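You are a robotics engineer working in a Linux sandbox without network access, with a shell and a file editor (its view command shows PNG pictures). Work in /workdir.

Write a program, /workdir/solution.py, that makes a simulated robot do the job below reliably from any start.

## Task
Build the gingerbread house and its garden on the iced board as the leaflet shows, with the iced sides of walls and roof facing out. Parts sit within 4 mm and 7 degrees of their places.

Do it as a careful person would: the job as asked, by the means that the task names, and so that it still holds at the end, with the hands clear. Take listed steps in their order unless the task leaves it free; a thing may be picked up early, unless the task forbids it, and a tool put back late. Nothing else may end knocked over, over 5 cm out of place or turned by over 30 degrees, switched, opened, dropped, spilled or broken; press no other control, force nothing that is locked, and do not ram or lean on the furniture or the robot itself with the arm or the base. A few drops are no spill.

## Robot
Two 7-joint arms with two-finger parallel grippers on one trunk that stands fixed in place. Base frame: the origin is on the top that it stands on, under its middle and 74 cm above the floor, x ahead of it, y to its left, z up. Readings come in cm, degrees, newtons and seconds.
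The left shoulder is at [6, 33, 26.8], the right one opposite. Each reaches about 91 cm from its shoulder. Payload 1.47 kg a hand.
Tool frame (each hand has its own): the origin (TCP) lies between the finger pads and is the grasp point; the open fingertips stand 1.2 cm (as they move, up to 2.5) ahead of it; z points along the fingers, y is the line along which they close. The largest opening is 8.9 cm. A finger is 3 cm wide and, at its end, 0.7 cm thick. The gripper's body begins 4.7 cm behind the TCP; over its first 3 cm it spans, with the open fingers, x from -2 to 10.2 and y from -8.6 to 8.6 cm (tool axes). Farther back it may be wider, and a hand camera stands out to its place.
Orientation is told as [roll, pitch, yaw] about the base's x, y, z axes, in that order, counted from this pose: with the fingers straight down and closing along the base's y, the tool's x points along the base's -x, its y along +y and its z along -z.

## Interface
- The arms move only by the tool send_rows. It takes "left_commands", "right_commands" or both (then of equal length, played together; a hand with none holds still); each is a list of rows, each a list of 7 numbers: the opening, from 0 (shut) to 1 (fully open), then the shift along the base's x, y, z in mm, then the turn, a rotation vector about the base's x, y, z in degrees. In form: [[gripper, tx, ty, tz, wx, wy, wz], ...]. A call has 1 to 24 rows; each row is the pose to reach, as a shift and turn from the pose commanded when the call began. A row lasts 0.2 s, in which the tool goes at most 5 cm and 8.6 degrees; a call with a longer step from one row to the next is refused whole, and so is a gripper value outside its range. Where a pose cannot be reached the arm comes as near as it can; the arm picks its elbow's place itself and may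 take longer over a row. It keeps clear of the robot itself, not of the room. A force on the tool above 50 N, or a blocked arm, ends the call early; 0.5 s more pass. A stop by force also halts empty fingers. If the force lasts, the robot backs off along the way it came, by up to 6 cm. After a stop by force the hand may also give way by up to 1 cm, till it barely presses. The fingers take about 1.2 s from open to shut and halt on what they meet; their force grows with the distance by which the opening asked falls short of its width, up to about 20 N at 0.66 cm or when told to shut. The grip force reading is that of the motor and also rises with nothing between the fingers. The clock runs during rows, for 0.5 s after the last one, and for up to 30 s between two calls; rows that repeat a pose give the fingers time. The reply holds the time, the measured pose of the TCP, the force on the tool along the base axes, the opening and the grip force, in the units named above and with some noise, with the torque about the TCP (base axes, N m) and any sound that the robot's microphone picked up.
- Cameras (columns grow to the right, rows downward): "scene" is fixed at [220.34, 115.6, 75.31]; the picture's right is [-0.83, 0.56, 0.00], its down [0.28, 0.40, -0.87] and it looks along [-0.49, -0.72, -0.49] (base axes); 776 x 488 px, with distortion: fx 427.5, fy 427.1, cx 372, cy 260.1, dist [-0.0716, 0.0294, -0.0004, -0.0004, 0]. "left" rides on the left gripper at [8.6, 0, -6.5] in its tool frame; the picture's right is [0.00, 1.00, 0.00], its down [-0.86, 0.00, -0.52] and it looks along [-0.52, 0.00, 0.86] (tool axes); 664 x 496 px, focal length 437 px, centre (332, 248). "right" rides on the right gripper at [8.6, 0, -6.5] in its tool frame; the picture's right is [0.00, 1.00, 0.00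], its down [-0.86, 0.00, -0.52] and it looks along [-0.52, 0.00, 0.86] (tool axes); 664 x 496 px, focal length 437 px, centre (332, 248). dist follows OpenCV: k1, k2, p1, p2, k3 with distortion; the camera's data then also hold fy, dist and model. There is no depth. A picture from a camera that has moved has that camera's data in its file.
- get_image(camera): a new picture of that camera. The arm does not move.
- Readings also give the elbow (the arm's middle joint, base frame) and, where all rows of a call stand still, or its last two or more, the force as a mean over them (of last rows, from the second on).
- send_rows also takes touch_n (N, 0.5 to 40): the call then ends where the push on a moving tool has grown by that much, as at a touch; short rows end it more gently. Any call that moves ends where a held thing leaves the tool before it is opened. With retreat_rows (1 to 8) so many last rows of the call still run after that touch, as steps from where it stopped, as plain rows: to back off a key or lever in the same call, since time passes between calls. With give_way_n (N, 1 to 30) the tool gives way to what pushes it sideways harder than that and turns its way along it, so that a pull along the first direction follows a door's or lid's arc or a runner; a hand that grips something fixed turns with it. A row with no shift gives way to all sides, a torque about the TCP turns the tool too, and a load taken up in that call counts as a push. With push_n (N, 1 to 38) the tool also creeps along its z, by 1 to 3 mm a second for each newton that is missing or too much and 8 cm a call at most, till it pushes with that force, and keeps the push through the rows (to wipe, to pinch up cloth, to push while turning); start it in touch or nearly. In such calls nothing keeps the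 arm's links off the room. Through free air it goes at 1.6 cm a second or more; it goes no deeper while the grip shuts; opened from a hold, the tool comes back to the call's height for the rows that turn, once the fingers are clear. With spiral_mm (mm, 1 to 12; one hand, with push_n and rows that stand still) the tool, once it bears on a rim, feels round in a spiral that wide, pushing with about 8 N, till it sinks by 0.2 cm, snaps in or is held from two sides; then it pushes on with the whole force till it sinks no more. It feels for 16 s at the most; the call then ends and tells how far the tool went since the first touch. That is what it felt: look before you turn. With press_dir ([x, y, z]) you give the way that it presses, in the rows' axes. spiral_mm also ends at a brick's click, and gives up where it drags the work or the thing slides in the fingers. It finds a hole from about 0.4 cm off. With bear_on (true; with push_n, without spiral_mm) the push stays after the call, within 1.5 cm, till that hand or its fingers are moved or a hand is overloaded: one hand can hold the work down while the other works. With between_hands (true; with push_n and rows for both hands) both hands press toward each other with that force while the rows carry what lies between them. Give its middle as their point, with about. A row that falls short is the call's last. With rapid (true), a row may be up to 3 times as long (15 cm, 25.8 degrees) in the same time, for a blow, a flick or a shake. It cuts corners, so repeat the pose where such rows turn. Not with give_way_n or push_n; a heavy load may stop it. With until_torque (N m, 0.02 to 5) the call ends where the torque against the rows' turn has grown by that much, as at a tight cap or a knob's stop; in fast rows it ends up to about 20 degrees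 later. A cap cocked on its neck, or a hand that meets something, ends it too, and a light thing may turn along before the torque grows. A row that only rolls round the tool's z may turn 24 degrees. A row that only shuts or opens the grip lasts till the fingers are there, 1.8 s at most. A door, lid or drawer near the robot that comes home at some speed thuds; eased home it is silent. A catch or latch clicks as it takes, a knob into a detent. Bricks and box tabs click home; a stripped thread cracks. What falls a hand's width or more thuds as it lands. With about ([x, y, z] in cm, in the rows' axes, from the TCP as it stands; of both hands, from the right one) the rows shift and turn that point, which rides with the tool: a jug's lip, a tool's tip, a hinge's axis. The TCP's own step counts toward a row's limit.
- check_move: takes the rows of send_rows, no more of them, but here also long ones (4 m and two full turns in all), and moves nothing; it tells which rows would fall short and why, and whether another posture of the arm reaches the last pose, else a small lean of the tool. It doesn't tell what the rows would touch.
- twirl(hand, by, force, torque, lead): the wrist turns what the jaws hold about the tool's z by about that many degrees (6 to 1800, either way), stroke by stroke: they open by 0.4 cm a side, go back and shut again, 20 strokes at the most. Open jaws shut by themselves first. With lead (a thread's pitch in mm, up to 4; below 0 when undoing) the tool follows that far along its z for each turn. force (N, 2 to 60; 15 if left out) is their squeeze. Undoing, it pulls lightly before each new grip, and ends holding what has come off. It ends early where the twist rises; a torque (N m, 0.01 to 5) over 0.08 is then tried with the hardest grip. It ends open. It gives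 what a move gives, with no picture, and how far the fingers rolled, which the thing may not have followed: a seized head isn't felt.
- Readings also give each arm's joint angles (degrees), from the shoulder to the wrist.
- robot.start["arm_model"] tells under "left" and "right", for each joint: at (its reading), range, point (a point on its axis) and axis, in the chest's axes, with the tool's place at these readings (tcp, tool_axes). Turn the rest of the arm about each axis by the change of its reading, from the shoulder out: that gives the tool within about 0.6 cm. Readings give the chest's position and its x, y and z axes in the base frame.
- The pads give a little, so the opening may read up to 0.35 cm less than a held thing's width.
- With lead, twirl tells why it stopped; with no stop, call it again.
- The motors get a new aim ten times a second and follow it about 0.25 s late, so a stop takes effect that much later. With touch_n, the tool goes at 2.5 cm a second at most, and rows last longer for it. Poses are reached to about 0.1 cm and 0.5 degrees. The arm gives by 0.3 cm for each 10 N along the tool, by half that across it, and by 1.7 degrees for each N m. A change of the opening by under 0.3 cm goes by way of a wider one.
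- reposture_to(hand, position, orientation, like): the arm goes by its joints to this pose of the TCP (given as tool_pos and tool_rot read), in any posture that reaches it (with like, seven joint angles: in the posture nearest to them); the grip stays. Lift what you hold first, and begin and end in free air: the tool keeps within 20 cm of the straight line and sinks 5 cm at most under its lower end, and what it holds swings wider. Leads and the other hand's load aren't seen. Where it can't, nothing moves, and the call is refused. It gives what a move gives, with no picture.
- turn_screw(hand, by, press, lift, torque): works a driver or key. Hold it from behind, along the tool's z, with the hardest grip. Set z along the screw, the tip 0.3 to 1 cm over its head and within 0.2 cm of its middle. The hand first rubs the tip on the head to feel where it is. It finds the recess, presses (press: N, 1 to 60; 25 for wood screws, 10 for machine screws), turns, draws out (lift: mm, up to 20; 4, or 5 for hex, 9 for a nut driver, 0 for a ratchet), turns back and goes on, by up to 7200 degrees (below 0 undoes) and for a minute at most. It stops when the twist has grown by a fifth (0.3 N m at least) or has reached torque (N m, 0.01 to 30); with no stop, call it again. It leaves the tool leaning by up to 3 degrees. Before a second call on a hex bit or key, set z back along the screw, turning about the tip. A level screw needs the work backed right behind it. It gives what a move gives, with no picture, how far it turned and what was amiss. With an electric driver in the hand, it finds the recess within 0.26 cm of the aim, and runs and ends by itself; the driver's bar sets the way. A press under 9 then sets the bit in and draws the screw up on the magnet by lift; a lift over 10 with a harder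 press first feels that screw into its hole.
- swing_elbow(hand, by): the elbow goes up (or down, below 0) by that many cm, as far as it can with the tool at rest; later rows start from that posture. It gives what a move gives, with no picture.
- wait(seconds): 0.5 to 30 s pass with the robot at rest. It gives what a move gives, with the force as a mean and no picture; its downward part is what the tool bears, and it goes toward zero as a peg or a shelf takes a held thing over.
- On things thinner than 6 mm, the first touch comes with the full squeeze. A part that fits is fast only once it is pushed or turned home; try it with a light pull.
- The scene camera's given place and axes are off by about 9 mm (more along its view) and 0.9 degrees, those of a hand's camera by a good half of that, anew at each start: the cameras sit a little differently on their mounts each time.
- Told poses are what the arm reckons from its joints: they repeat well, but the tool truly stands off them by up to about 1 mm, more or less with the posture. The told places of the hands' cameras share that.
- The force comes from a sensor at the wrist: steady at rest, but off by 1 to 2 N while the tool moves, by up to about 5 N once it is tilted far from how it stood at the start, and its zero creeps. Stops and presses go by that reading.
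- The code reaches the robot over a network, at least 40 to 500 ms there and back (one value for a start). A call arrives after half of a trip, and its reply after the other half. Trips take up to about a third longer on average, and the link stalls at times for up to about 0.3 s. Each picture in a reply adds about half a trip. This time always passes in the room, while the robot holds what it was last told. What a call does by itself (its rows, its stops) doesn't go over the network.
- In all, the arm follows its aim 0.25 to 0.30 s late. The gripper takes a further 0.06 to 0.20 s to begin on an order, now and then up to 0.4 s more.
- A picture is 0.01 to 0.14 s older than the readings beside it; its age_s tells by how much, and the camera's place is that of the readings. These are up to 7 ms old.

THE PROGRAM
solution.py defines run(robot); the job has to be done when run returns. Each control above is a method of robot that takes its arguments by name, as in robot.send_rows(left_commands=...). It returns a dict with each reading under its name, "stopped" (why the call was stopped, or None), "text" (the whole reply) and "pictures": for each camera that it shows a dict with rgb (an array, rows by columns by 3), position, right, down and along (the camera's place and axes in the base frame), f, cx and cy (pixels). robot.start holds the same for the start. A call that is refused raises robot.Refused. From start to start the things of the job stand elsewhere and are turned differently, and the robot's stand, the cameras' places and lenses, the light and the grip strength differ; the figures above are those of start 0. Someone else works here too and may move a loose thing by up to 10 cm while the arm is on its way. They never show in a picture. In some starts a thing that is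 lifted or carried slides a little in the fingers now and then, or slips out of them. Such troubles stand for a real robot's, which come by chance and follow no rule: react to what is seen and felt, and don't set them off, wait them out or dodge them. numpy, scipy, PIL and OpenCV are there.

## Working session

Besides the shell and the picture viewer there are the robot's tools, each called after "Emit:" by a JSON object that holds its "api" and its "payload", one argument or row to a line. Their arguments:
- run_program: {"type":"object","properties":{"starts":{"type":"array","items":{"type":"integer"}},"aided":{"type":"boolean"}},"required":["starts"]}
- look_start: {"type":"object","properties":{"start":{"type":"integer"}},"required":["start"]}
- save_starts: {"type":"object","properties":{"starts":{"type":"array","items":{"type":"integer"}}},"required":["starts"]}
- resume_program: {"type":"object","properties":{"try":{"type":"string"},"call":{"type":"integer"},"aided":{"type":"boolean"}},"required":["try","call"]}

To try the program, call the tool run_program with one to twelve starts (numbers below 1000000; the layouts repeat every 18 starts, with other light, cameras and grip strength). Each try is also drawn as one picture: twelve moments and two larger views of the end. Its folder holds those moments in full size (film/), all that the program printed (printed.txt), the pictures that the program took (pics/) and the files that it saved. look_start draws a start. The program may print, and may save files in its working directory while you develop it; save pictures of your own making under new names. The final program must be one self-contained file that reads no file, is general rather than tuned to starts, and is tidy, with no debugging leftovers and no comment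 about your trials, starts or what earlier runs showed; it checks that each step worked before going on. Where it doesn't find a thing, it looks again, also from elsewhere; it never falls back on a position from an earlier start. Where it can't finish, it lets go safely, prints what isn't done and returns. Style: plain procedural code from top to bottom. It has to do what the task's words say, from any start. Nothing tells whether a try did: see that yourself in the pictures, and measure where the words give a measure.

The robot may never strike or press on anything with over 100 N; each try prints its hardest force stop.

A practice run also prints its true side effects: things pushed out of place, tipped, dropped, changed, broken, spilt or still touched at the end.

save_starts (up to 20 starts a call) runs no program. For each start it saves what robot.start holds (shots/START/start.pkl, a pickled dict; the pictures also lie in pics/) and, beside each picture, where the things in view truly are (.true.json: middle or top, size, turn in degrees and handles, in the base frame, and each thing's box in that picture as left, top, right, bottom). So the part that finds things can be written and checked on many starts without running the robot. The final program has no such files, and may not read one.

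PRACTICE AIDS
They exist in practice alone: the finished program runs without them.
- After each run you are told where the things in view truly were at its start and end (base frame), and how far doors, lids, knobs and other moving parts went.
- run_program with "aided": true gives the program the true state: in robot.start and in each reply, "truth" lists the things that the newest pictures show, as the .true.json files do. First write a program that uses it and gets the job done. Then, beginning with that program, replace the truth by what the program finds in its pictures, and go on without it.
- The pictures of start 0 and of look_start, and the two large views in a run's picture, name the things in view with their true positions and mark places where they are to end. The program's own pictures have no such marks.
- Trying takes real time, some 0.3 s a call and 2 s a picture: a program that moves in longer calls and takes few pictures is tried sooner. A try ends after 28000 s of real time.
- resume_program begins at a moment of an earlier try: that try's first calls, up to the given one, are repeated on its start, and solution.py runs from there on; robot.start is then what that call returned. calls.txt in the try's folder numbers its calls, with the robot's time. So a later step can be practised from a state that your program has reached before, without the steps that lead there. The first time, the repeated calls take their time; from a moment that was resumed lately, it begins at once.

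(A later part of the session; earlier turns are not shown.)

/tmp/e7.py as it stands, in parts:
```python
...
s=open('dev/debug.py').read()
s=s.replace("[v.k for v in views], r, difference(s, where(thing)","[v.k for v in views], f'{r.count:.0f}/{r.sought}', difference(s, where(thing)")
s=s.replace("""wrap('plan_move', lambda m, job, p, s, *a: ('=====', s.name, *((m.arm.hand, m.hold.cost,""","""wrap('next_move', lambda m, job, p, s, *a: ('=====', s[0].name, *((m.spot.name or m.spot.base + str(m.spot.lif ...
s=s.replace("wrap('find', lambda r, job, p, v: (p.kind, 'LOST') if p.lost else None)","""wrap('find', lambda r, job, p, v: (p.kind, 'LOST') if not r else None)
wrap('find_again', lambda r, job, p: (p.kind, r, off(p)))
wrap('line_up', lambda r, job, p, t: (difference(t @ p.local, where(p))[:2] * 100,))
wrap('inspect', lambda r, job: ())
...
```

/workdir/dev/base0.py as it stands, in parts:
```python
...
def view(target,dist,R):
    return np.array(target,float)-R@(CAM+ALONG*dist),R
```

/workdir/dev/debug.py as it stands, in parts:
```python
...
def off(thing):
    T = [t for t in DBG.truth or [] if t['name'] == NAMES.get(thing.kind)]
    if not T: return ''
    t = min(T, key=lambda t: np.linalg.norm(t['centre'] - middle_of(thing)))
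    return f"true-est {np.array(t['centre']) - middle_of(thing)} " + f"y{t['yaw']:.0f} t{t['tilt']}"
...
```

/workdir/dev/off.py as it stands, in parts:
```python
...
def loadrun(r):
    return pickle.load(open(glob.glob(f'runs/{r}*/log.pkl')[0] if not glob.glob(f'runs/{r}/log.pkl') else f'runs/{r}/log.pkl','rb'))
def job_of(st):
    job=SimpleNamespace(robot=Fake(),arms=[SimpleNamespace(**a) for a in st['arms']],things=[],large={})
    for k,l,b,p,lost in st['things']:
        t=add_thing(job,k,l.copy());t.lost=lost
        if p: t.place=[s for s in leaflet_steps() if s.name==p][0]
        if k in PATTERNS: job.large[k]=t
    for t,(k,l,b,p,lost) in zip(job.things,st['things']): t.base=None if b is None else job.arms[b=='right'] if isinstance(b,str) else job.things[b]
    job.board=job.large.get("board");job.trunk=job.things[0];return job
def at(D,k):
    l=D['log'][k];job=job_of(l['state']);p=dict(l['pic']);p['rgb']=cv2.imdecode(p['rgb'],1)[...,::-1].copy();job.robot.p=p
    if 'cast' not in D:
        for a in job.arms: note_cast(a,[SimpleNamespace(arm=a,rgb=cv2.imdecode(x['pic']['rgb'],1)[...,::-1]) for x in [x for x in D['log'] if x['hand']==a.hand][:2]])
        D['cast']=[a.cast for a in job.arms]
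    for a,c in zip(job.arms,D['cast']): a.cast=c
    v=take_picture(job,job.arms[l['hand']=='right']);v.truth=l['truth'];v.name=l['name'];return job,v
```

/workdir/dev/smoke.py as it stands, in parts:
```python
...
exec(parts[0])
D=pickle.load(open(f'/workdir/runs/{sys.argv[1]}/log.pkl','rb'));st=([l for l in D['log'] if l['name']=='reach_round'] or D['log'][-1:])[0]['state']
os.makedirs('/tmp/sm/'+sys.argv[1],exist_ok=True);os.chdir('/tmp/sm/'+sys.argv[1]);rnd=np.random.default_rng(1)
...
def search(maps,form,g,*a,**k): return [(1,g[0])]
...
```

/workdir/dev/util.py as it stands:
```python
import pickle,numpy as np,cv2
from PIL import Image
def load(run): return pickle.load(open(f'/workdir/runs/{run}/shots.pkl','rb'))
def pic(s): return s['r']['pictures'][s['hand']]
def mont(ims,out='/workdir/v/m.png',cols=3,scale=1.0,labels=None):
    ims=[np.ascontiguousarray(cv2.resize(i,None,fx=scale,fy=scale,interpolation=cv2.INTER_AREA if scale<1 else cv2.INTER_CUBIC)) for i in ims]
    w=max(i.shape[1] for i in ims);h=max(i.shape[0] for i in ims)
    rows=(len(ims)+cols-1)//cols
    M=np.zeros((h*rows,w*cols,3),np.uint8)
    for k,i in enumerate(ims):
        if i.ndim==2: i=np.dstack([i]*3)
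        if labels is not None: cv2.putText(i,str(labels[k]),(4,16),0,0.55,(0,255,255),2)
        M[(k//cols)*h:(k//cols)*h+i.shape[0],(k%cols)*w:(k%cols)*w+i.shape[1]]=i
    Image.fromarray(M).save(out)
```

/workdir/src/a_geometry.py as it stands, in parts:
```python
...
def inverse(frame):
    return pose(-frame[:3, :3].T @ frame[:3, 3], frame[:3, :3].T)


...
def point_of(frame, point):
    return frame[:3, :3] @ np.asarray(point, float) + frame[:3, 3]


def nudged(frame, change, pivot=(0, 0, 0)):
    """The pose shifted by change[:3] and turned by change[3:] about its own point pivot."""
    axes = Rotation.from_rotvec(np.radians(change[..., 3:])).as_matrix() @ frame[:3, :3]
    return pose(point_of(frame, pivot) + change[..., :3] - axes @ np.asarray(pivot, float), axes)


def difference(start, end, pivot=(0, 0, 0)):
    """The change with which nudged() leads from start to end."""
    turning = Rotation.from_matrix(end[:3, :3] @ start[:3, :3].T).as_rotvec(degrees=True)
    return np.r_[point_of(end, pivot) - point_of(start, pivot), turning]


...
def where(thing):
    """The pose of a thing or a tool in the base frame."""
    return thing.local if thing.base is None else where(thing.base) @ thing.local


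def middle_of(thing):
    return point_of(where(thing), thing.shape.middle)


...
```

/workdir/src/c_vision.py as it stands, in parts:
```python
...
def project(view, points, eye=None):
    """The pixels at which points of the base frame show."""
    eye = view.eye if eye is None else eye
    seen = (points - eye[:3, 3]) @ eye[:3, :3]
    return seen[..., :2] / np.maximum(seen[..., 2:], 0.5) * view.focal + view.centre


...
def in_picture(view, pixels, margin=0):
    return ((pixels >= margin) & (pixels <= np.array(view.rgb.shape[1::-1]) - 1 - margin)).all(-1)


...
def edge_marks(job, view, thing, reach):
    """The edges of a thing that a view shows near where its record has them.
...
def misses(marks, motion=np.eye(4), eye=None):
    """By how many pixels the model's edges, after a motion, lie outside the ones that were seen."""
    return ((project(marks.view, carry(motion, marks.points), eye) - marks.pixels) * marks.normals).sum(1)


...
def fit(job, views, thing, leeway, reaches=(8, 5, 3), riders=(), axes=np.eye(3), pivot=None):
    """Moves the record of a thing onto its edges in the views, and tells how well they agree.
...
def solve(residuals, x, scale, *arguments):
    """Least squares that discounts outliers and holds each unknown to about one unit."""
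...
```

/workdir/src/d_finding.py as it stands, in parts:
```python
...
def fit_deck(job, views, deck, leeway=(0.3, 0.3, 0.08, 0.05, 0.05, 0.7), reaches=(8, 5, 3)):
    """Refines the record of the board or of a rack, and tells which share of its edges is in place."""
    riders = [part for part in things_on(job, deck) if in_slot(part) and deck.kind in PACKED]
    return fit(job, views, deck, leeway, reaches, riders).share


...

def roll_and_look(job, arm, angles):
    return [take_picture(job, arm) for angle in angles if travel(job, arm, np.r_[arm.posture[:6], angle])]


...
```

```bash
cd /workdir && export OMP_NUM_THREADS=1; cat > dev/t77.py <<'P'
exec(open('dev/off.py').read())
import re
for r in sys.argv[1:]:
    r=r.split('/')[1];D=loadrun(r);k=None
    for l in open(f'runs/{r}/log.txt'):
        m=re.search(r'agree still_there (.*) \[(\d+)\]',l)
        if m: kind,k=m[1],int(m[2])
        if '  grip ' in l and k is not None:
            g=l.split('|')[1].strip();pu=[float(x) for x in re.findall(r'\(([-+.\d]+)\)',g)]
            if 'tree' not in kind and (r in('040_start106','040_start116','039_start101') or (pu and max(map(abs,pu))>.65)):
                job,v=at(D,k);arm=v.arm;T=where(arm)
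                p=min((t for t in job.things if t.kind==kind),key=lambda t:np.linalg.norm(middle_of(t)-point_of(T,8*Z)))
                pad=point_of(inverse(where(p)),point_of(T,7*Z));s0=where(p)
                fit_deck(job,[v],p.base);s=where(p)
                q=fit(job,[v],p,(.15,.15,.1,0,0,.5),(6,4,3),axes=s[:3,:3])
                print(f'{r:13s} {k:3d} {kind:11s} {arm.hand:5s} deck {difference(s0,s,pad)[:3]@T[:3,1]:+.2f} own {difference(s,where(p),pad)[:3]@T[:3,1]:+.2f} {q.count:.0f}/{q.sought} y{T[:2,1]} | {g}',flush=True)
            k=None
P
(python3 dev/t77.py runs/040_start* runs/036_start* > /tmp/a.txt & python3 dev/t77.py runs/03[379]_start* > /tmp/b.txt; wait); cat /tmp/a.txt /tmp/b.txt | cut -c1-200; grep -H "LATCH\|crash" runs/0[234]*/log.txt | cut -c1-220 | tail -14
```

```text
040_start106   23 back gable  right deck +0.11 own -0.01 201/210 y[-0.98  0.18] | 0 0 2 2
040_start106   30 wall        right deck +0.12 own +0.04 58/64 y[ 0.98 -0.18] | 0 0 0 2 3
040_start106   45 wall        right deck +0.09 own +0.02 63/65 y[-0.98  0.18] | 0 0 0 3
040_start106   74 front gable right deck +0.06 own +0.00 193/209 y[-0.98  0.18] | 0 0 0 2 3
040_start106   87 door        left  deck +0.09 own -0.00 47/49 y[1. 0.] | 0 0 0 2 2
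040_start106   94 roof        right deck +0.14 own +0.03 117/128 y[ 0.98 -0.19] | 0 0 0 0 0 0 0 0 0 0 0 0
040_start116   23 back gable  right deck -0.08 own -0.06 252/281 y[-0.83 -0.56] | 0 0 4
040_start116   30 wall        right deck +0.02 own -0.01 62/63 y[-0.82 -0.57] | 0 0 0(+0.5) 2
040_start116   53 wall        right deck +0.00 own -0.01 90/94 y[-0.83 -0.56] | 0 0 0 1 2
040_start116   60 front gable right deck +0.05 own +0.01 208/217 y[-0.82 -0.57] | 0 0 0 2 3
040_start116   67 door        left  deck -0.01 own -0.00 46/49 y[-0.71 -0.71] | 0 0 1(-0.4) 2(-0.7) 2(-0.4)
040_start116   76 roof        right deck -0.01 own -0.02 136/140 y[0.82 0.57] | 0 0 0 2
040_start116   83 roof        right deck -0.01 own -0.00 121/127 y[-0.83 -0.56] | 0 0 0 0 2
040_start117   59 door        left  deck -0.03 own -0.01 47/49 y[1.   0.05] | 0 0 3(-0.7)
036_start75    30 wall        right deck +0.03 own +0.00 92/94 y[0.99 0.16] | 0 0 0(-0.7) 2 3
036_start85    37 wall        right deck -0.04 own -0.01 63/67 y[-0.97  0.23] | 0 0 0 2 2(-0.9) 2
039_start101   23 back gable  right deck -0.01 own +0.00 268/281 y[-0.94  0.35] | 0 0 0 1 2
039_start101   30 wall        right deck +0.04 own +0.00 85/94 y[ 0.94 -0.35] | 0 0 0 1 2
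039_start101   51 wall        right deck -0.06 own +0.00 89/94 y[ 0.94 -0.35] | 0 0 0 2 3
039_start101   68 front gable right deck +0.03 own +0.01 271/285 y[ 0.94 -0.35] | 0 0 0 2 3
039_start101   87 door        left  deck -0.14 own -0.02 38/40 y[ 1.   -0.01] | 0 0 0 1 3
039_start101   94 roof        right deck +0.02 own +0.00 116/125 y[ 0.94 -0.34] | 0 0 0 3
039_start101  101 roof        right deck -0.02 own +0.00 133/139 y[ 0.94 -0.34] | 0 0 0 1 3
039_start92    23 back gable  right deck -0.05 own -0.01 193/210 y[ 1.   -0.03] | 0 0 1 2(+0.5) 2(+0.8)
039_start92    63 front gable left  deck +0.12 own -0.15 165/183 y[-1.   -0.04] | 0 0 0 2(-0.5) 3(-1.0) recentred 3(-0.6)
runs/028_start12/log.txt:[120 170s/215 p17]     stop send_rows right [44.64, 16.44, 5.57] [0.3, 0.2, -1.0] 0.75 23.00 None ['heard: crash']
runs/028_start12/log.txt:[204 273s/365 p18]     stop send_rows left [44.25, 23.02, 5.63] [-0.9, 0.2, 1.5] 0.72 24.50 None ['heard: crash']
runs/028_start12/log.txt:[282 366s/496 p19]     stop send_rows right [38.24, 18.5, 4.66] [0.5, 0.3, -1.0] 0.55 19.90 None ['heard: crash']
runs/028_start12/log.txt:[366 466s/633 p20]     stop send_rows left [38.4, 25.06, 4.67] [3.4, 0.0, -0.2] 0.60 23.20 None ['heard: crash']
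runs/028_start12/log.txt:[486 609s/896 p21]     stop send_rows left [45.28, 29.46, 6.19] [0.3, 0.6, -0.4] 1.40 0.00 None ['heard: crash']
runs/028_start12/log.txt:[590 732s/1042 p22]     stop send_rows right [48.88, -45.34, 6.36] [-0.2, 0.5, -0.7] 1.80 0.00 None ['heard: crash']
runs/028_start15/log.txt:[120 184s/233 p17]     stop send_rows left [44.64, 26.57, 5.55] [0.0, -0.2, -0.1] 1.29 17.30 None ['heard: crash']
runs/028_start15/log.txt:[205 293s/380 p18]     stop send_rows left [44.25, 33.08, 5.55] [0.2, 0.0, -0.3] 1.87 0.00 None ['heard: crash']
runs/028_start15/log.txt:[281 389s/494 p19]     stop send_rows left [38.25, 28.63, 4.66] [0.1, 0.1, -0.4] 1.05 9.70 None ['heard: crash']
runs/028_start15/log.txt:[572 751s/1036 p21]     stop send_rows left [45.04, 39.58, 6.22] [-1.6, 0.0, 0.6] 0.70 21.50 None ['heard: crash']
runs/028_start15/log.txt:[699 915s/1209 p22]     stop send_rows right [53.12, -31.07, 6.36] [-5.1, -0.2, 1.0] 0.70 14.20 None ['heard: crash']
runs/029_start24/log.txt:[1177 1625s/2701 p251]     stop reposture_to right [46.13, 33.54, 16.71] [0.1, -0.1, -0.1] 2.08 0.00 None ['heard: crash']
runs/032_start23/log.txt:[182 337s/732 p39]   grip True calls 16 0.70 0.63 2.70 | 0 0 19(+1.7) recentred LATCH 2 2
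runs/040_start106/log.txt:[500 792s/1313 p94]     stop send_rows right [47.9, -26.84, 7.96] [-1.0, -1.0, 0.7] 0.60 0.10 stopped in row 1 (right hand): the held thing left the tool ['heard: crash']
```

```bash
cd /workdir && export OMP_NUM_THREADS=1; cat > dev/t78.py <<'P'
exec(open('dev/off.py').read())
def joint(job,arm,views,b0,e0,pr=(.5,.5,.5,1,1,1),tilt=.02):
    def unpack(x): return nudged(b0,x[:6]*(1,1,.01,tilt,tilt,3)),nudged(np.eye(4),x[6:12]*pr)
    def res(x):
        b,e=unpack(x);return np.concatenate([misses(m,b@u,m.view.told@e)+.3*x[12] for m,u in views])
    x=np.zeros(13)
    for s in(10,1,1): x=solve(res,x,s)
    return unpack(x),np.median(np.abs(res(x)))
for r in sys.argv[1:]:
    r=r.split('/')[-1];D=loadrun(r);log=D['log'];txt=open(f'runs/{r}/log.txt').read()
    first=[k for k,l in enumerate(log) if l['name']=='reach_round'][0];J=job_of(log[first]['state']);b0=where(J.board)
    for arm in J.arms:
        ks=[k for k,l in enumerate(log[:first]) if l['hand']==arm.hand and (l['name']=='roll_and_look' or k<11)]
        close=[k for k,l in enumerate(log) if l['hand']==arm.hand and l['name']=='put']
        def marks(k,early):
            job,v=at(D,k)
            if early:
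                job=job_of(log[first]['state']);v.eye=v.told@arm.mount_error
            if not in_picture(v,project(v,middle_of(job.board)[None]),-150)[0]: return None
            if fit(job,[v],job.board,(1,1,.5,1,1,3),(8,6,4,3)).share<.5: return None
            return edge_marks(job,v,job.board,3),inverse(job.board.local)
        A=[m for m in (marks(k,1) for k in ks) if m];B=[m for m in (marks(k,0) for k in close) if m]
        tcp=point_of(inverse(arm.mount),(0,0,5));lat=lambda e:point_of(arm.mount@e,tcp)
        (b,e),m=joint(J,arm,A,b0,None);(b2,e2),m2=joint(J,arm,A+B,b0,None)
        print(f'{r:13s} {arm.hand:5s}',[(round(np.linalg.norm(middle_of(J.board)-x.view.eye[:3,3])),len(x.points)) for x,_ in A],len(B),'run-all',lat(arm.mount_error)-lat(e2),'early-all',lat(e)-lat(e2),f'{m:.2f} {m2:.2f}',difference(np.eye(4),e2),flush=True)
P
time (python3 dev/t78.py runs/040_start* > /tmp/a.txt & python3 dev/t78.py runs/039_start* > /tmp/b.txt; wait); cat /tmp/a.txt /tmp/b.txt | cut -c1-250
```

```text
040_start102  left  [(58, 212), (60, 254), (56, 232), (60, 83), (26, 249), (26, 232), (26, 224)] 12 run-all [-0.02 -0.02 -0.02] early-all [-0.02 -0.02 -0.  ] 0.14 0.19 [ 0.12 -0.18 -0.14  0.72 -0.03 -0.15]
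040_start102  right [(41, 178), (42, 8), (63, 48), (52, 256), (55, 236), (26, 224), (26, 216), (26, 224)] 7 run-all [-0.02  0.01 -0.04] early-all [-0.01  0.01 -0.02] 0.24 0.20 [ 0.04  0.27 -0.28 -0.12 -0.38 -0.45]
040_start103  left  [(55, 225), (56, 209), (55, 209), (62, 54), (26, 228), (26, 218), (26, 222)] 13 run-all [ 0.    0.01 -0.03] early-all [ 0.    0.01 -0.02] 0.18 0.22 [-0.15 -0.02 -0.02 -0.23 -0.21 -0.13]
040_start103  right [(42, 233), (42, 57), (63, 31), (51, 256), (56, 196), (26, 232), (25, 240), (25, 235)] 6 run-all [-0.01 -0.   -0.04] early-all [-0.   -0.01 -0.01] 0.16 0.17 [-0.11 -0.52  0.36  0.36 -0.04 -0.22]
040_start105  left  [(60, 209), (62, 254), (51, 256), (64, 122), (60, 75), (26, 224), (26, 217), (26, 222)] 14 run-all [ 0.01 -0.   -0.02] early-all [ 0.01 -0.   -0.  ] 0.13 0.17 [-0.28  0.    0.51 -0.45  0.44 -0.62]
040_start105  right [(42, 176), (43, 65), (55, 228), (60, 103), (27, 231), (27, 226), (27, 228)] 4 run-all [-0.01 -0.   -0.02] early-all [-0.01 -0.   -0.  ] 0.16 0.17 [-0.02  0.53 -0.9   0.83  0.01 -0.63]
040_start106  left  [(55, 214), (56, 202), (54, 254), (71, 19), (62, 46), (25, 218), (25, 216), (25, 228)] 8 run-all [0.01 0.01 0.  ] early-all [ 0.01  0.01 -0.  ] 0.18 0.19 [ 0.42 -0.24  0.94  0.46  0.31  0.32]
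040_start106  right [(41, 208), (42, 25), (64, 56), (52, 256), (57, 164), (26, 226), (26, 235), (26, 227)] 6 run-all [ 0.    0.03 -0.  ] early-all [0.   0.03 0.01] 0.18 0.19 [ 0.51 -0.05 -0.13 -0.03  0.4  -0.22]
040_start107  left  [(60, 217), (61, 241), (56, 256), (64, 39), (27, 232), (26, 224), (27, 224)] 11 run-all [ 0.01  0.01 -0.02] early-all [ 0.01  0.01 -0.01] 0.20 0.20 [-0.3  -0.11 -0.46  0.18  0.06 -0.32]
040_start107  right [(40, 212), (41, 32), (62, 44), (51, 256), (56, 178), (25, 236), (25, 234), (25, 236)] 9 run-all [-0.    0.01 -0.03] early-all [-0.    0.01 -0.03] 0.20 0.26 [ 0.06 -0.76  0.73  0.07  0.41 -0.56]
040_start110  left  [(63, 160), (65, 233), (56, 256), (62, 58), (26, 220), (26, 222), (26, 229)] 12 run-all [ 0.02 -0.   -0.01] early-all [ 0.01 -0.01  0.  ] 0.13 0.21 [ 0.32  0.01  0.23 -0.01  0.16 -0.05]
040_start110  right [(40, 127), (61, 67), (51, 256), (56, 179), (25, 220), (25, 214), (25, 218)] 8 run-all [-0.   -0.01 -0.03] early-all [ 0.   -0.01 -0.03] 0.15 0.17 [ 0.28  0.43  0.67  0.06 -0.22 -0.53]
040_start116  left  [(56, 228), (58, 247), (55, 240), (59, 81), (26, 224), (26, 224), (26, 223)] 6 run-all [0.01 0.   0.  ] early-all [0.01 0.   0.  ] 0.27 0.29 [ 0.23  0.27  0.27  0.44  0.   -0.1 ]
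040_start116  right [(43, 256), (44, 92), (63, 24), (51, 256), (54, 256), (26, 224), (26, 210), (26, 224)] 12 run-all [ 0.   -0.02 -0.04] early-all [ 0.   -0.01 -0.03] 0.15 0.18 [-0.3   0.39  0.45 -0.33 -0.13  0.87]
040_start117  left  [(65, 159), (67, 199), (53, 240), (59, 93), (25, 214), (26, 219), (26, 229)] 13 run-all [ 0.01  0.01 -0.04] early-all [ 0.01  0.01 -0.02] 0.15 0.19 [0.32 0.14 0.61 0.05 0.77 0.07]
040_start117  right [(45, 256), (46, 192), (53, 250), (57, 171), (27, 221), (27, 220), (27, 222)] 6 run-all [-0.02  0.   -0.01] early-all [-0.02  0.    0.  ] 0.15 0.17 [-0.25  0.31 -0.82 -0.71  0.58  0.08]
039_start101  left  [(63, 174), (65, 254), (52, 256), (61, 122), (26, 230), (25, 224), (25, 229)] 12 run-all [-0.03 -0.05 -0.02] early-all [-0.   -0.03  0.02] 0.27 0.36 [ 0.24 -0.43  0.46  0.36  0.28  0.38]
039_start101  right [(42, 250), (43, 164), (53, 256), (58, 132), (26, 238), (26, 231), (26, 228)] 6 run-all [-0.02 -0.   -0.03] early-all [-0.01 -0.   -0.02] 0.10 0.15 [ 0.17 -0.4   0.16  0.17 -0.31 -0.1 ]
039_start104  left  [(55, 128), (56, 79), (59, 240), (66, 10), (27, 219), (27, 224), (27, 227)] 7 run-all [-0.    0.01 -0.04] early-all [ 0.    0.01 -0.04] 0.15 0.18 [ 0.55  0.57 -0.7  -0.15 -0.34 -0.23]
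039_start104  right [(43, 93), (60, 154), (53, 256), (59, 256), (27, 231), (27, 237), (27, 224)] 13 run-all [ 0.02  0.   -0.06] early-all [ 0.02  0.   -0.05] 0.18 0.24 [ 0.51  0.11 -1.41 -0.07 -0.38  0.32]
039_start90   left  [(64, 188), (66, 248), (53, 256), (66, 32), (60, 179), (27, 223), (27, 224), (27, 229)] 14 run-all [-0.01 -0.   -0.05] early-all [-0.01 -0.   -0.02] 0.14 0.16 [-0.64  0.24 -1.   -0.29 -0.35 -0.13]
039_start90   right [(63, 161), (64, 246), (54, 240), (58, 149), (27, 226), (27, 220), (27, 220)] 5 run-all [-0.01  0.   -0.03] early-all [-0.    0.   -0.01] 0.15 0.16 [ 0.24  0.02 -0.63 -0.19 -0.16  0.35]
039_start92   left  [(57, 223), (59, 256), (55, 247), (61, 57), (25, 215), (25, 224), (25, 224)] 13 run-all [-0.    0.02 -0.  ] early-all [-0.    0.02  0.01] 0.16 0.22 [ 0.04  0.    1.07  0.08 -0.24 -0.23]
039_start92   right [(42, 220), (44, 62), (62, 42), (51, 256), (57, 180), (27, 222), (26, 214), (26, 218)] 8 run-all [-0.02 -0.02 -0.04] early-all [-0.   -0.02 -0.02] 0.16 0.21 [-0.16  0.55 -0.32 -0.3  -0.52 -0.19]
039_start96   left  [(59, 192), (61, 217), (51, 255), (57, 186), (67, 77), (26, 228), (26, 224), (26, 220)] 17 run-all [ 0.   -0.01 -0.06] early-all [ 0.   -0.01 -0.03] 0.19 0.21 [-0.01 -0.3   0.39 -0.28 -0.17  0.32]
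039_start96   right [(61, 173), (27, 253), (25, 191), (27, 245)] 1 run-all [ 0. -0. -0.] early-all [ 0. -0. -0.] 0.15 0.14 [ 0.23 -0.6  -0.43  0.56 -0.2  -0.33]
039_start97   left  [(70, 150), (71, 190), (55, 255), (60, 84), (27, 238), (26, 227), (26, 229)] 13 run-all [-0.01 -0.   -0.03] early-all [-0.01 -0.   -0.02] 0.13 0.20 [-0.1  -0.42 -0.45  0.09  0.13  0.06]
039_start97   right [(41, 176), (51, 256), (55, 191), (26, 223), (26, 219), (26, 221)] 7 run-all [-0.01 -0.01 -0.02] early-all [-0.01 -0.01 -0.01] 0.12 0.15 [-0.52  0.07  0.11 -0.04 -0.46  0.52]
039_start98   left  [(58, 217), (59, 220), (56, 207), (59, 90), (26, 227), (26, 224), (26, 222)] 4 run-all [ 0.01 -0.   -0.01] early-all [ 0.01 -0.    0.  ] 0.15 0.18 [-0.37 -0.    0.04  0.08 -0.33 -0.12]
039_start98   right [(41, 208), (42, 32), (64, 42), (52, 256), (55, 256), (26, 232), (26, 233), (26, 236)] 13 run-all [ 0.01 -0.   -0.01] early-all [ 0.02  0.   -0.  ] 0.15 0.19 [ 0.   -0.24 -0.33  0.14 -0.34  0.4 ]
039_start99   left  [(68, 119), (70, 237), (53, 245), (58, 128), (26, 224), (25, 217), (25, 211)] 16 run-all [-0.   -0.   -0.05] early-all [-0.    0.   -0.01] 0.19 0.20 [ 0.34  0.09  0.83 -0.05  0.3   0.3 ]
039_start99   right [(44, 256), (45, 151), (53, 256), (57, 190), (26, 225), (27, 224), (27, 235)] 5 run-all [ 0.01  0.01 -0.02] early-all [ 0.02  0.01 -0.01] 0.18 0.19 [-0.53  0.08 -0.49  0.58  0.11 -0.68]
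real	0m41.270s
user	1m15.109s
sys	0m0.911s
```

```bash
cd /workdir && ls && wc -l src/*.py && cat src/b_arms.py
```

```text
cache
dev
keep
mk.sh
pics
runs
shots
solution.py
src
start0
v
  278 src/a_geometry.py
  417 src/b_arms.py
  450 src/c_vision.py
  312 src/d_finding.py
  231 src/e_planning.py
  221 src/f_handling.py
  155 src/g_job.py
 2064 total
# ---------------------------------------------------------------- the arms

DOWN = turn(Y, 180)     # the tool's axes at roll, pitch and yaw zero
FULL_GAP = 8.88


def load_arm(start, hand):
    """An arm's joints and tool as they lie with all joint readings at zero, and its camera."""
    model = start["arm_model"][hand]
    chest = pose(start["chest position"], np.transpose(start["chest axes"]))
    frame, axes, points = chest, [], []
    for axis, point, angle in zip(unit(model["axis"]), np.array(model["point"]), model["at"]):
        axes.append(frame[:3, :3] @ axis)
        points.append(point_of(frame, point))
        frame = frame @ pose(point) @ turn(axis, -angle) @ pose(-point)
    tool = pose(model["tcp"], Rotation.from_matrix(np.transpose(model["tool_axes"])).as_matrix())
    return SimpleNamespace(hand=hand, axes=unit(axes), points=np.array(points), zero_tool=frame @ tool,
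                           limits=np.array(model["range"]), base=None, bound_for=[], swing=0, asked_gap=FULL_GAP,
                           mount=inverse(chest @ tool) @ told_camera(start["pictures"][hand]), mount_error=np.eye(4))


def told_camera(picture):
    axes = np.transpose([picture["right"], picture["down"], picture["along"]])
    return pose(picture["position"], Rotation.from_matrix(axes).as_matrix())


def link_frames(arm, postures):
    """For many postures: how each of the seven links has moved from zero, and the tool's pose."""
    frames = [np.tile(np.eye(4), (len(postures), 1, 1))]
    for axis, point, angles in zip(arm.axes, arm.points, np.transpose(postures)):
        joint = frames[0].copy()
        joint[:, :3, :3] = spin(axis, angles)
        joint[:, :3, 3] = point - joint[:, :3, :3] @ point
        frames.append(frames[-1] @ joint)
    return frames[1:] + [frames[-1] @ arm.zero_tool]


def tool_at(arm, posture):
    return link_frames(arm, [posture])[-1][0]


def wrist_freedom(postures):
    """How many degrees the wrist is from its singular posture, near which the robot finds no way."""
    return np.hypot(np.abs(postures[..., 4]) - 85, postures[..., 5] + 8)


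def postures_for(arm, tool):
    """The postures that reach a pose, found in closed form for a sweep of the last joint."""
    axes, (shoulder, elbow, wrist, flange) = arm.axes, arm.points[[0, 3, 5, 6]]
    moved = tool @ inverse(arm.zero_tool)
    q7 = np.arange(-166.0, 167.0, 2.0)
    hand = moved[:3, :3] @ spin(axes[6], -q7)
    reach = point_of(moved, flange) + hand @ (wrist - flange) - shoulder
    upper, fore = elbow - shoulder, wrist - elbow
    cosine = ((reach ** 2).sum(1) - upper @ upper - fore @ fore) / (2 * np.linalg.norm(upper) * np.linalg.norm(fore))
    within = np.abs(cosine) < 0.95
    if not within.any():
        return np.zeros((0, 7))
    q7, hand, reach = q7[within], hand[within], unit(reach[within])
    q4 = angle_about(axes[3], fore, upper) + np.degrees(np.arccos(cosine[within]))
    bent = spin(axes[3], q4)
    span = unit(upper + bent @ fore)
    swing = unit(np.cross(span, reach))
    aimed = spin(swing, angle_about(swing, span, reach))
    roll_axis, pitch_axis = aimed @ bent @ axes[4], hand @ axes[5]
    along_roll, along_pitch = (roll_axis * reach).sum(1), (pitch_axis * reach).sum(1)
    ratio = -along_roll * along_pitch / np.sqrt(np.maximum((1 - along_roll ** 2) * (1 - along_pitch ** 2), 1e-9))
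    found = []
    for side, lean in product((1, -1), (1, -1)):
        swivel = angle_about(reach, roll_axis, pitch_axis) + side * np.degrees(np.arccos(np.clip(ratio, -1, 1)))
        ball = spin(reach, swivel) @ aimed
        q1 = angle_about(axes[0], lean * np.cross(axes[1], axes[2]), ball @ axes[2])
        rest = spin(axes[0], -q1) @ ball
        q2 = angle_about(axes[1], axes[2], rest @ axes[2])
        q3 = angle_about(axes[2], axes[1], spin(axes[1], -q2) @ rest @ axes[1])
        rest = np.swapaxes(ball @ bent, 1, 2) @ hand
        q5 = angle_about(axes[4], axes[5], rest @ axes[5])
        q6 = angle_about(axes[5], axes[6], spin(axes[4], -q5) @ rest @ axes[6])
        found.append(np.c_[q1, q2, q3, q4, q5, q6, q7][np.abs(ratio) < 1])
    found = np.vstack(found)
    allowed = ((found > arm.limits[:, 0] + 6) & (found < arm.limits[:, 1] - 6)).all(1)
    return found[allowed & (wrist_freedom(found) > 30)]


def awkwardness(arm, postures):
    """Low for postures with the elbow up and the joints away from their ends."""
    postures = np.atleast_2d(postures)
    elbow_height = carry(link_frames(arm, postures)[2], arm.points[3:4])[:, 0, 2]
    middle, width = np.array([(0, 0, 0, 110, 0, 75, 0), (110, 70, 50, 70, 90, 70, 170)])
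    return ((((postures - middle) / width) ** 2).sum(1) + (np.maximum(48 - elbow_height, 0) / 8) ** 2
            + 3 * (postures[:, 0] < arm.swing))


# ---------------------------------------------------------------- room to move

ARMS_APART = 4.0    # the robot keeps about this much room between its arms,
OFF_SHOULDER = 3.2  # and this much between a hand and its own shoulder
HAND_BODY = [np.r_[box((-2.2, 2.2), (-5.2, 5.2), (-4.7,)), box((-3.6, 3.6), (-4.5, 4.5), (-15,))],
             box((-5.6, -3.2), (-2.2, 2.2), (-11.5, -7.6)), box((7.2, 10.9), (-1.4, 1.4), (-9.6, -6.1)),
             np.r_[box((3,), (-0.6, 0.6), (-12.7, -11.2)), box((8,), (-0.6, 0.6), (-9.5, -8))]]


def fingertip(gap):
    """How far the fingertips stand ahead of the TCP; the fingers swing on links."""
    return np.sqrt(5.47 ** 2 - (gap / 2 - 0.94) ** 2) - 2.97


def finger_pieces(gap):
    tip, half = fingertip(gap), gap / 2
    one = [box((-1.5, 1.5), (half, half + 0.7), (tip - 3.75, tip)),
           box((-0.9, 0.9), (half + 0.7, half + 1.35), (tip - 5, tip - 0.8)),
           np.r_[box((-1.4, 1.4), (half + 0.2, half + 1.5), (tip - 3.9,)), box((-1.4, 1.4), (1.3, 2.7), (-4.7,))],
           np.r_[box((-0.7, 0.7), (half + 1.4,), (tip - 3.9, tip - 5)),
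                 box((-0.7, 0.7), (5.45 + 0.37 * gap,), (-3.4 - 0.3 * gap, -5 - 0.3 * gap))]]
    return one + [piece * (1, -1, 1) for piece in one]


@lru_cache(maxsize=None)
def hand_balls(gap):
    """The gripper with its camera as balls in the tool frame: x, y, z, radius."""
    fingers = np.vstack([skin(piece, 0.55) for piece in finger_pieces(gap)])
    body = np.vstack([skin(piece, 1.0) for piece in HAND_BODY])
    return np.r_[np.c_[fingers, np.zeros(len(fingers))], np.c_[body, np.full(len(body), 0.3)]]


def carry_balls(frames, balls):
    centres = carry(np.asarray(frames), balls[:, :3]).reshape(-1, 3)
    return np.c_[centres, np.resize(balls[:, 3], len(centres))]


def chain(start, end, radius):
    return np.c_[np.linspace(start, end, 6), np.full(6, radius)]


def link_balls(arm, postures):
    """Balls round the column, the upper arm, the forearm and the wrist, with the motors at their sides."""
    frames = link_frames(arm, postures)
    shoulder, elbow, wrist, flange = arm.points[[0, 3, 5, 6]]
    outward = np.sign(shoulder[1]) * Y
    return [chain(shoulder * (1, 1, 0), shoulder, 6.5),
            np.r_[carry_balls(frames[1], chain(shoulder, shoulder - 6.7 * outward + 8 * Z, 5)),
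                  carry_balls(frames[2], chain(shoulder + 10 * Z, elbow, 5)),
                  carry_balls(frames[2], chain(elbow, elbow + 7 * outward, 5))],
            carry_balls(frames[3], chain(wrist - 25 * Z, wrist, 5)),
            carry_balls(frames[5], np.r_[chain(wrist - 4 * Y, wrist + 4 * Y, 5.5), chain(flange - 11 * Z, flange, 5)])]


def free_swing(job, arm):
    """How far outward the first joint can turn before the motor inside the shoulder comes near anything."""
    shoulder = arm.points[0]
    for angle in range(20, -180, -5):
        motor = shoulder + spin(arm.axes[0], angle) @ (-7.5 * np.sign(shoulder[1]) * Y)
        if clearance(np.r_[motor, 5][None], job.things) < 0.5:
            break
    return angle + 10


def clearance(balls, things, table=True, enough=3.0):
    """The least distance of the balls from the things and the table, up to what is enough."""
    least = min(enough, (balls[:, 2] - balls[:, 3]).min()) if table else enough
    for thing in things:
        frame = where(thing)
        near = balls[balls[:, 2] - balls[:, 3] < carry(frame, thing.shape.corners)[:, 2].max() + least]
        local = carry(inverse(frame), near[:, :3])
        inside = np.maximum(thing.shape.low - local, local - thing.shape.high).max(1) - near[:, 3] < least
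        if inside.any():
            for piece in thing.shape.pieces:
                least = min(least, (-depth_in(piece, local[inside]) - near[inside, 3]).min())
    return least


def ball_gap(some, others):
    return min((cKDTree(others[others[:, 3] == radius, :3]).query(some[:, :3])[0] - some[:, 3]).min() - radius
               for radius in np.unique(others[:, 3]))


def part_balls(part, frame):
    return np.c_[carry(frame, part.shape.skin), np.zeros(len(part.shape.skin))]


def other_arm(job, arm):
    return job.arms[arm is job.arms[0]]


def coarse_hand(arm, postures):
    return carry_balls(link_frames(arm, postures)[-1], hand_balls(FULL_GAP)[::25] + (0, 0, 0, 1))


def shoulder_room(arm, postures):
    """The room that the hand and the wrist can spare toward their shoulder, whose motor turns with two joints."""
    postures = np.multiply(postures, (0, 0, 1, 1, 1, 1, 1))
    _, upper, _, wrist = link_balls(arm, postures)
    return ball_gap(np.r_[coarse_hand(arm, postures), wrist], upper[:6]) - OFF_SHOULDER


def arm_clearance(job, arm, postures, other_postures):
    """The room that the links have toward the things, the hand toward its column, and all toward the other arm."""
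    other, hand = other_arm(job, arm), coarse_hand(arm, postures)
    column, upper, fore, wrist = link_balls(arm, postures)
    others = link_balls(other, other_postures or [other.posture])
    others = others + [coarse_hand(other, other_postures)] if other_postures else others[:1]
    return min(clearance(np.r_[upper, fore, wrist], things_but(job, *things_on(job, arm))),
               ball_gap(np.r_[hand, wrist], column),
               ball_gap(np.r_[hand, wrist, fore, upper], np.vstack(others)) - ARMS_APART)


def claimed(arm):
    """The postures that an arm is in or bound for."""
    return [arm.posture] + arm.bound_for


def moving_clearance(job, arm, postures):
    """The room that the hand with its load has, that the links have, and that is left toward trunk and shoulder."""
    held = things_on(job, arm)
    balls = np.vstack([hand_balls(round(arm.gap, 1))[::3]] + [part_balls(part, part.local)[::3] for part in held])
    hand, wrist = carry_balls(link_frames(arm, postures)[-1], balls), link_balls(arm, postures)[-1]
    return np.array([clearance(hand, things_but(job, *held)),
                     arm_clearance(job, arm, postures, [other_arm(job, arm).posture]),
                     clearance(np.r_[hand, wrist] + (0, 0, 0, 3), [job.trunk], table=False),
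                     shoulder_room(arm, postures)])


def best_posture(job, arm, tool, near=None, with_other=True):
    """A comfortable posture for a pose that keeps the links clear, failing that the least cramped one, or None."""
    postures, cramped = postures_for(arm, tool), []
    if not len(postures):
        return None
    cost = awkwardness(arm, postures)
    usable = cost < 9
    if near is not None:
        cost = cost + (((postures - near) / 150) ** 2).sum(1)
    for posture in postures[usable][np.argsort(cost[usable])][:40:5]:
        if arm_clearance(job, arm, [posture], claimed(other_arm(job, arm)) if with_other else []) > 1.0:
            if shoulder_room(arm, [posture]) > 1.0:
                return posture
            cramped.append(posture)
    return max(cramped, key=lambda one: shoulder_room(arm, [one]), default=None)


def joint_path(start, end):
    return np.linspace(start, end, int(np.abs((end - start) * (1, 1, 1, 1, 0.6, 0.6, 0.3)).max() / 1.5) + 2)


def raised(arm, posture, height):
    """A like posture with the tool at least that high, drawn in as far as it has to be."""
    tool = tool_at(arm, posture)
    tool[2, 3] = max(tool[2, 3], height)
    inward = unit((arm.points[0] - tool[:3, 3]) * (1, 1, 0))
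    for drawn_in in (0, 4, 8, 14, -6):
        postures = postures_for(arm, pose(inward * drawn_in) @ tool)
        if len(postures):
            nearest = postures[np.argmin(((postures - posture) ** 2).sum(1))]
            if np.abs(nearest - posture).max() < 70 and shoulder_room(arm, [nearest]) > 1:
                return nearest
    return posture


def join_up(arm, trees, leg_is_clear):
    """Grows two trees of routes by random steps until they meet. Gives the route from root to root, or None."""
    def nearest(tree, posture):
        return min(tree, key=lambda route: np.abs(route[-1] - posture)[:6].sum())

    random, start, goal = np.random.default_rng(0), trees[0][0][0], trees[1][0][0]
    for k in range(300):
        toward = start + (goal - start) * random.uniform(size=7) + random.normal(size=7) * min(5 + k / 4, 25)
        route = nearest(trees[k % 2], toward)
        step = np.clip(np.clip(toward, route[-1] - 30, route[-1] + 30), arm.limits[:, 0] + 8, arm.limits[:, 1] - 8)
        if leg_is_clear(route[-1], step):
            trees[k % 2].append(route + [step])
            there, back = (nearest(tree, step) for tree in trees)
            if leg_is_clear(there[-1], back[-1]):
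                return there[1:] + back[::-1]
    return None


def plan_route(job, arm, goal):
    """Postures that lead to the goal with the joints turning evenly between them, or None."""
    start, known = arm.posture, {}
    at_start, at_goal = (np.minimum(moving_clearance(job, arm, [end]) - 0.3, 1.5) for end in (start, goal))
    on_the_way = 1.5, max(min(at_start[1], at_goal[1]), 0.3), min(at_start[2], at_goal[2]), 1.0

    def leg_is_clear(a, b):
        key, path = a.tobytes() + b.tobytes(), joint_path(a, b)
        if key not in known:
            at_ends = [room for room, end in ((at_start, start), (at_goal, goal)) if a is end or b is end]
            known[key] = (all(wrist_freedom(path) > min(25, wrist_freedom(a) - 1))
                          and all(moving_clearance(job, arm, path) > np.min([on_the_way, *at_ends], axis=0)))
        return known[key]

    if at_goal[1] < -0.3:
        return None
    if leg_is_clear(start, goal):
        return [goal]
    trees = [[start]], [[goal]]
    for height in (17, 22, 29, 36, 44):
        first, middle, last = (raised(arm, q, height) for q in (start, (start + goal) / 2, goal))
        bent = [[first, (first + last) / 2 + (0, 0, 0, 0, 0, bend, 0), last] for bend in (45, -45)
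                if wrist_freedom(joint_path(first, last)).min() < 25]
        for via in ([middle], [first], [last], [first, last], [first, middle, last], *bent):
            if all(leg_is_clear(a, b) for a, b in zip([start] + via, via + [goal])):
                return via + [goal]
        trees[0].extend([[start, first]] * leg_is_clear(start, first))
        trees[1].extend([[goal, last]] * leg_is_clear(last, goal))
    return join_up(arm, trees, leg_is_clear)


# ---------------------------------------------------------------- moving

PARKING = [(24, 19, 12), (31, 25, 10), (37, 25, 10), (41, 12, 12), (28, 4, 16)]     # ahead, out and up from a shoulder


def note_readings(job, reply):
    for arm in job.arms:
        angles = Rotation.from_euler("xyz", reply[arm.hand + "_tool_rot"], degrees=True)
        arm.local = pose(reply[arm.hand + "_tool_pos"], angles.as_matrix()) @ DOWN
        arm.posture = np.array(reply[arm.hand + "_joint angles"], float)
        arm.gap = reply[arm.hand + "_finger_gap"]
        arm.squeeze = reply[arm.hand + "_grasp_force"]
        arm.force = np.array(reply[arm.hand + "_wrist_force"], float)
    job.stopped = bool(reply["stopped"])
    return not job.stopped


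def glide(job, arm, *goals, gap=None, step=2.5, turn_step=6.0, rest=0, **options):
    """Moves the tool in straight lines through the goals. False if it was stopped on the way."""
    arm.asked_gap = arm.asked_gap if gap is None else gap
    tools = [where(arm)]
    for goal in goals:
        start = tools[-1]
        count = int(max(np.array(apart(start, goal)) / (step, turn_step))) + 1
        tools += [nudged(start, difference(start, goal) * k / count) for k in range(1, count + 1)]
    tools = tools[1:] + tools[-1:] * rest
    for first in range(0, len(tools), 24):
        if not close_to(where(arm), tools[first], 4.9, 8.5):
            return False
        opening = float(np.clip(arm.asked_gap / FULL_GAP, 0, 1))
        rows = [[opening] + (difference(where(arm), tool) * (10, 10, 10, 1, 1, 1)).tolist()
                for tool in tools[first:first + 24]]
        if not note_readings(job, job.robot.send_rows(**{arm.hand + "_commands": rows}, **options)):
            return False
    return True


def pause(job):
    note_readings(job, job.robot.wait(seconds=0.5))


def set_gap(job, arm, gap):
    glide(job, arm, gap=gap, rest=1)


def line_up(job, arm, tool, point, ways):
    """Makes a point of the tool frame meet its goal exactly along these ways; the arm moves in steps, so it retries."""
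    for tolerance in np.linspace(0.015, 0.04, 8) * len(ways):
        glide(job, arm, tool, step=0.3, touch_n=3)
        if np.linalg.norm(ways @ difference(where(arm), tool, point)[:3]) < tolerance:
            return


def bulges(arm, posture):
    """Whether the even way into a posture strays so far from a straight one that the robot might take another."""
    path = link_frames(arm, np.linspace(arm.posture, posture, 13))[-1][:, :3, 3]
    line = np.linspace(path[0], path[-1], 13)
    return np.linalg.norm(path - line, axis=1).max() > 9 or line[:, 2].min() - path[:, 2].min() > 2.5


def reposture(job, arm, posture, halvings=2):
    """Turns the joints evenly into a posture, in shorter legs where the robot won't go in one."""
    tool, halves = tool_at(arm, posture), ((arm.posture + posture) / 2, posture)
    if bulges(arm, posture) and halvings > -2:
        return all(reposture(job, arm, end, halvings - 1) for end in halves)
    angles = Rotation.from_matrix((tool @ DOWN)[:3, :3]).as_euler("xyz", degrees=True)
    try:
        note_readings(job, job.robot.reposture_to(hand=arm.hand, position=tool[:3, 3].tolist(),
                                                  orientation=angles.tolist(), like=posture.tolist()))
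    except job.robot.Refused:
        if halvings > 0:
            return all(reposture(job, arm, end, halvings - 1) for end in halves)
        glide(job, arm, *link_frames(arm, np.linspace(arm.posture, posture, 4)[1:])[-1], touch_n=8)
    return close_to(where(arm), tool, 1.0, 4.0) and np.abs(arm.posture - posture).max() < 30


def travel(job, arm, goal):
    """Takes the arm through free air into a posture, planning anew if it strays. False if it can't get there."""
    for _ in range(3):
        route = plan_route(job, arm, goal)
        if route is None:
            return False
        for posture in route:
            if not reposture(job, arm, posture):
                break
        arrived = close_to(where(arm), tool_at(arm, goal), 1.0, 4.0)
        if arrived or job.stopped:
            return arrived
    return False


def park(job, arm):
    """Puts an arm high up in front of its own shoulder, out of the other's way."""
    side = np.sign(arm.points[0, 1])
    clear = arm_clearance(job, arm, [arm.posture], claimed(other_arm(job, arm))) > 0.7
    for offset, yaw in product(PARKING, (-90, 0, 90, 180)):
        spot = arm.points[0] + np.multiply(offset, (1, side, 1))
        if clear and np.linalg.norm(where(arm)[:3, 3] - spot) < 3:
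            return
        posture = best_posture(job, arm, pose(spot) @ turn(Z, side * yaw) @ DOWN, arm.posture)
        if posture is not None and posture[0] > arm.swing and travel(job, arm, posture):
            return


def make_way_for(job, arm, postures=()):
    """Parks the other arm, clear of this one and of the postures that it is bound for."""
    arm.bound_for = list(postures)
    park(job, other_arm(job, arm))
    arm.bound_for = []
```

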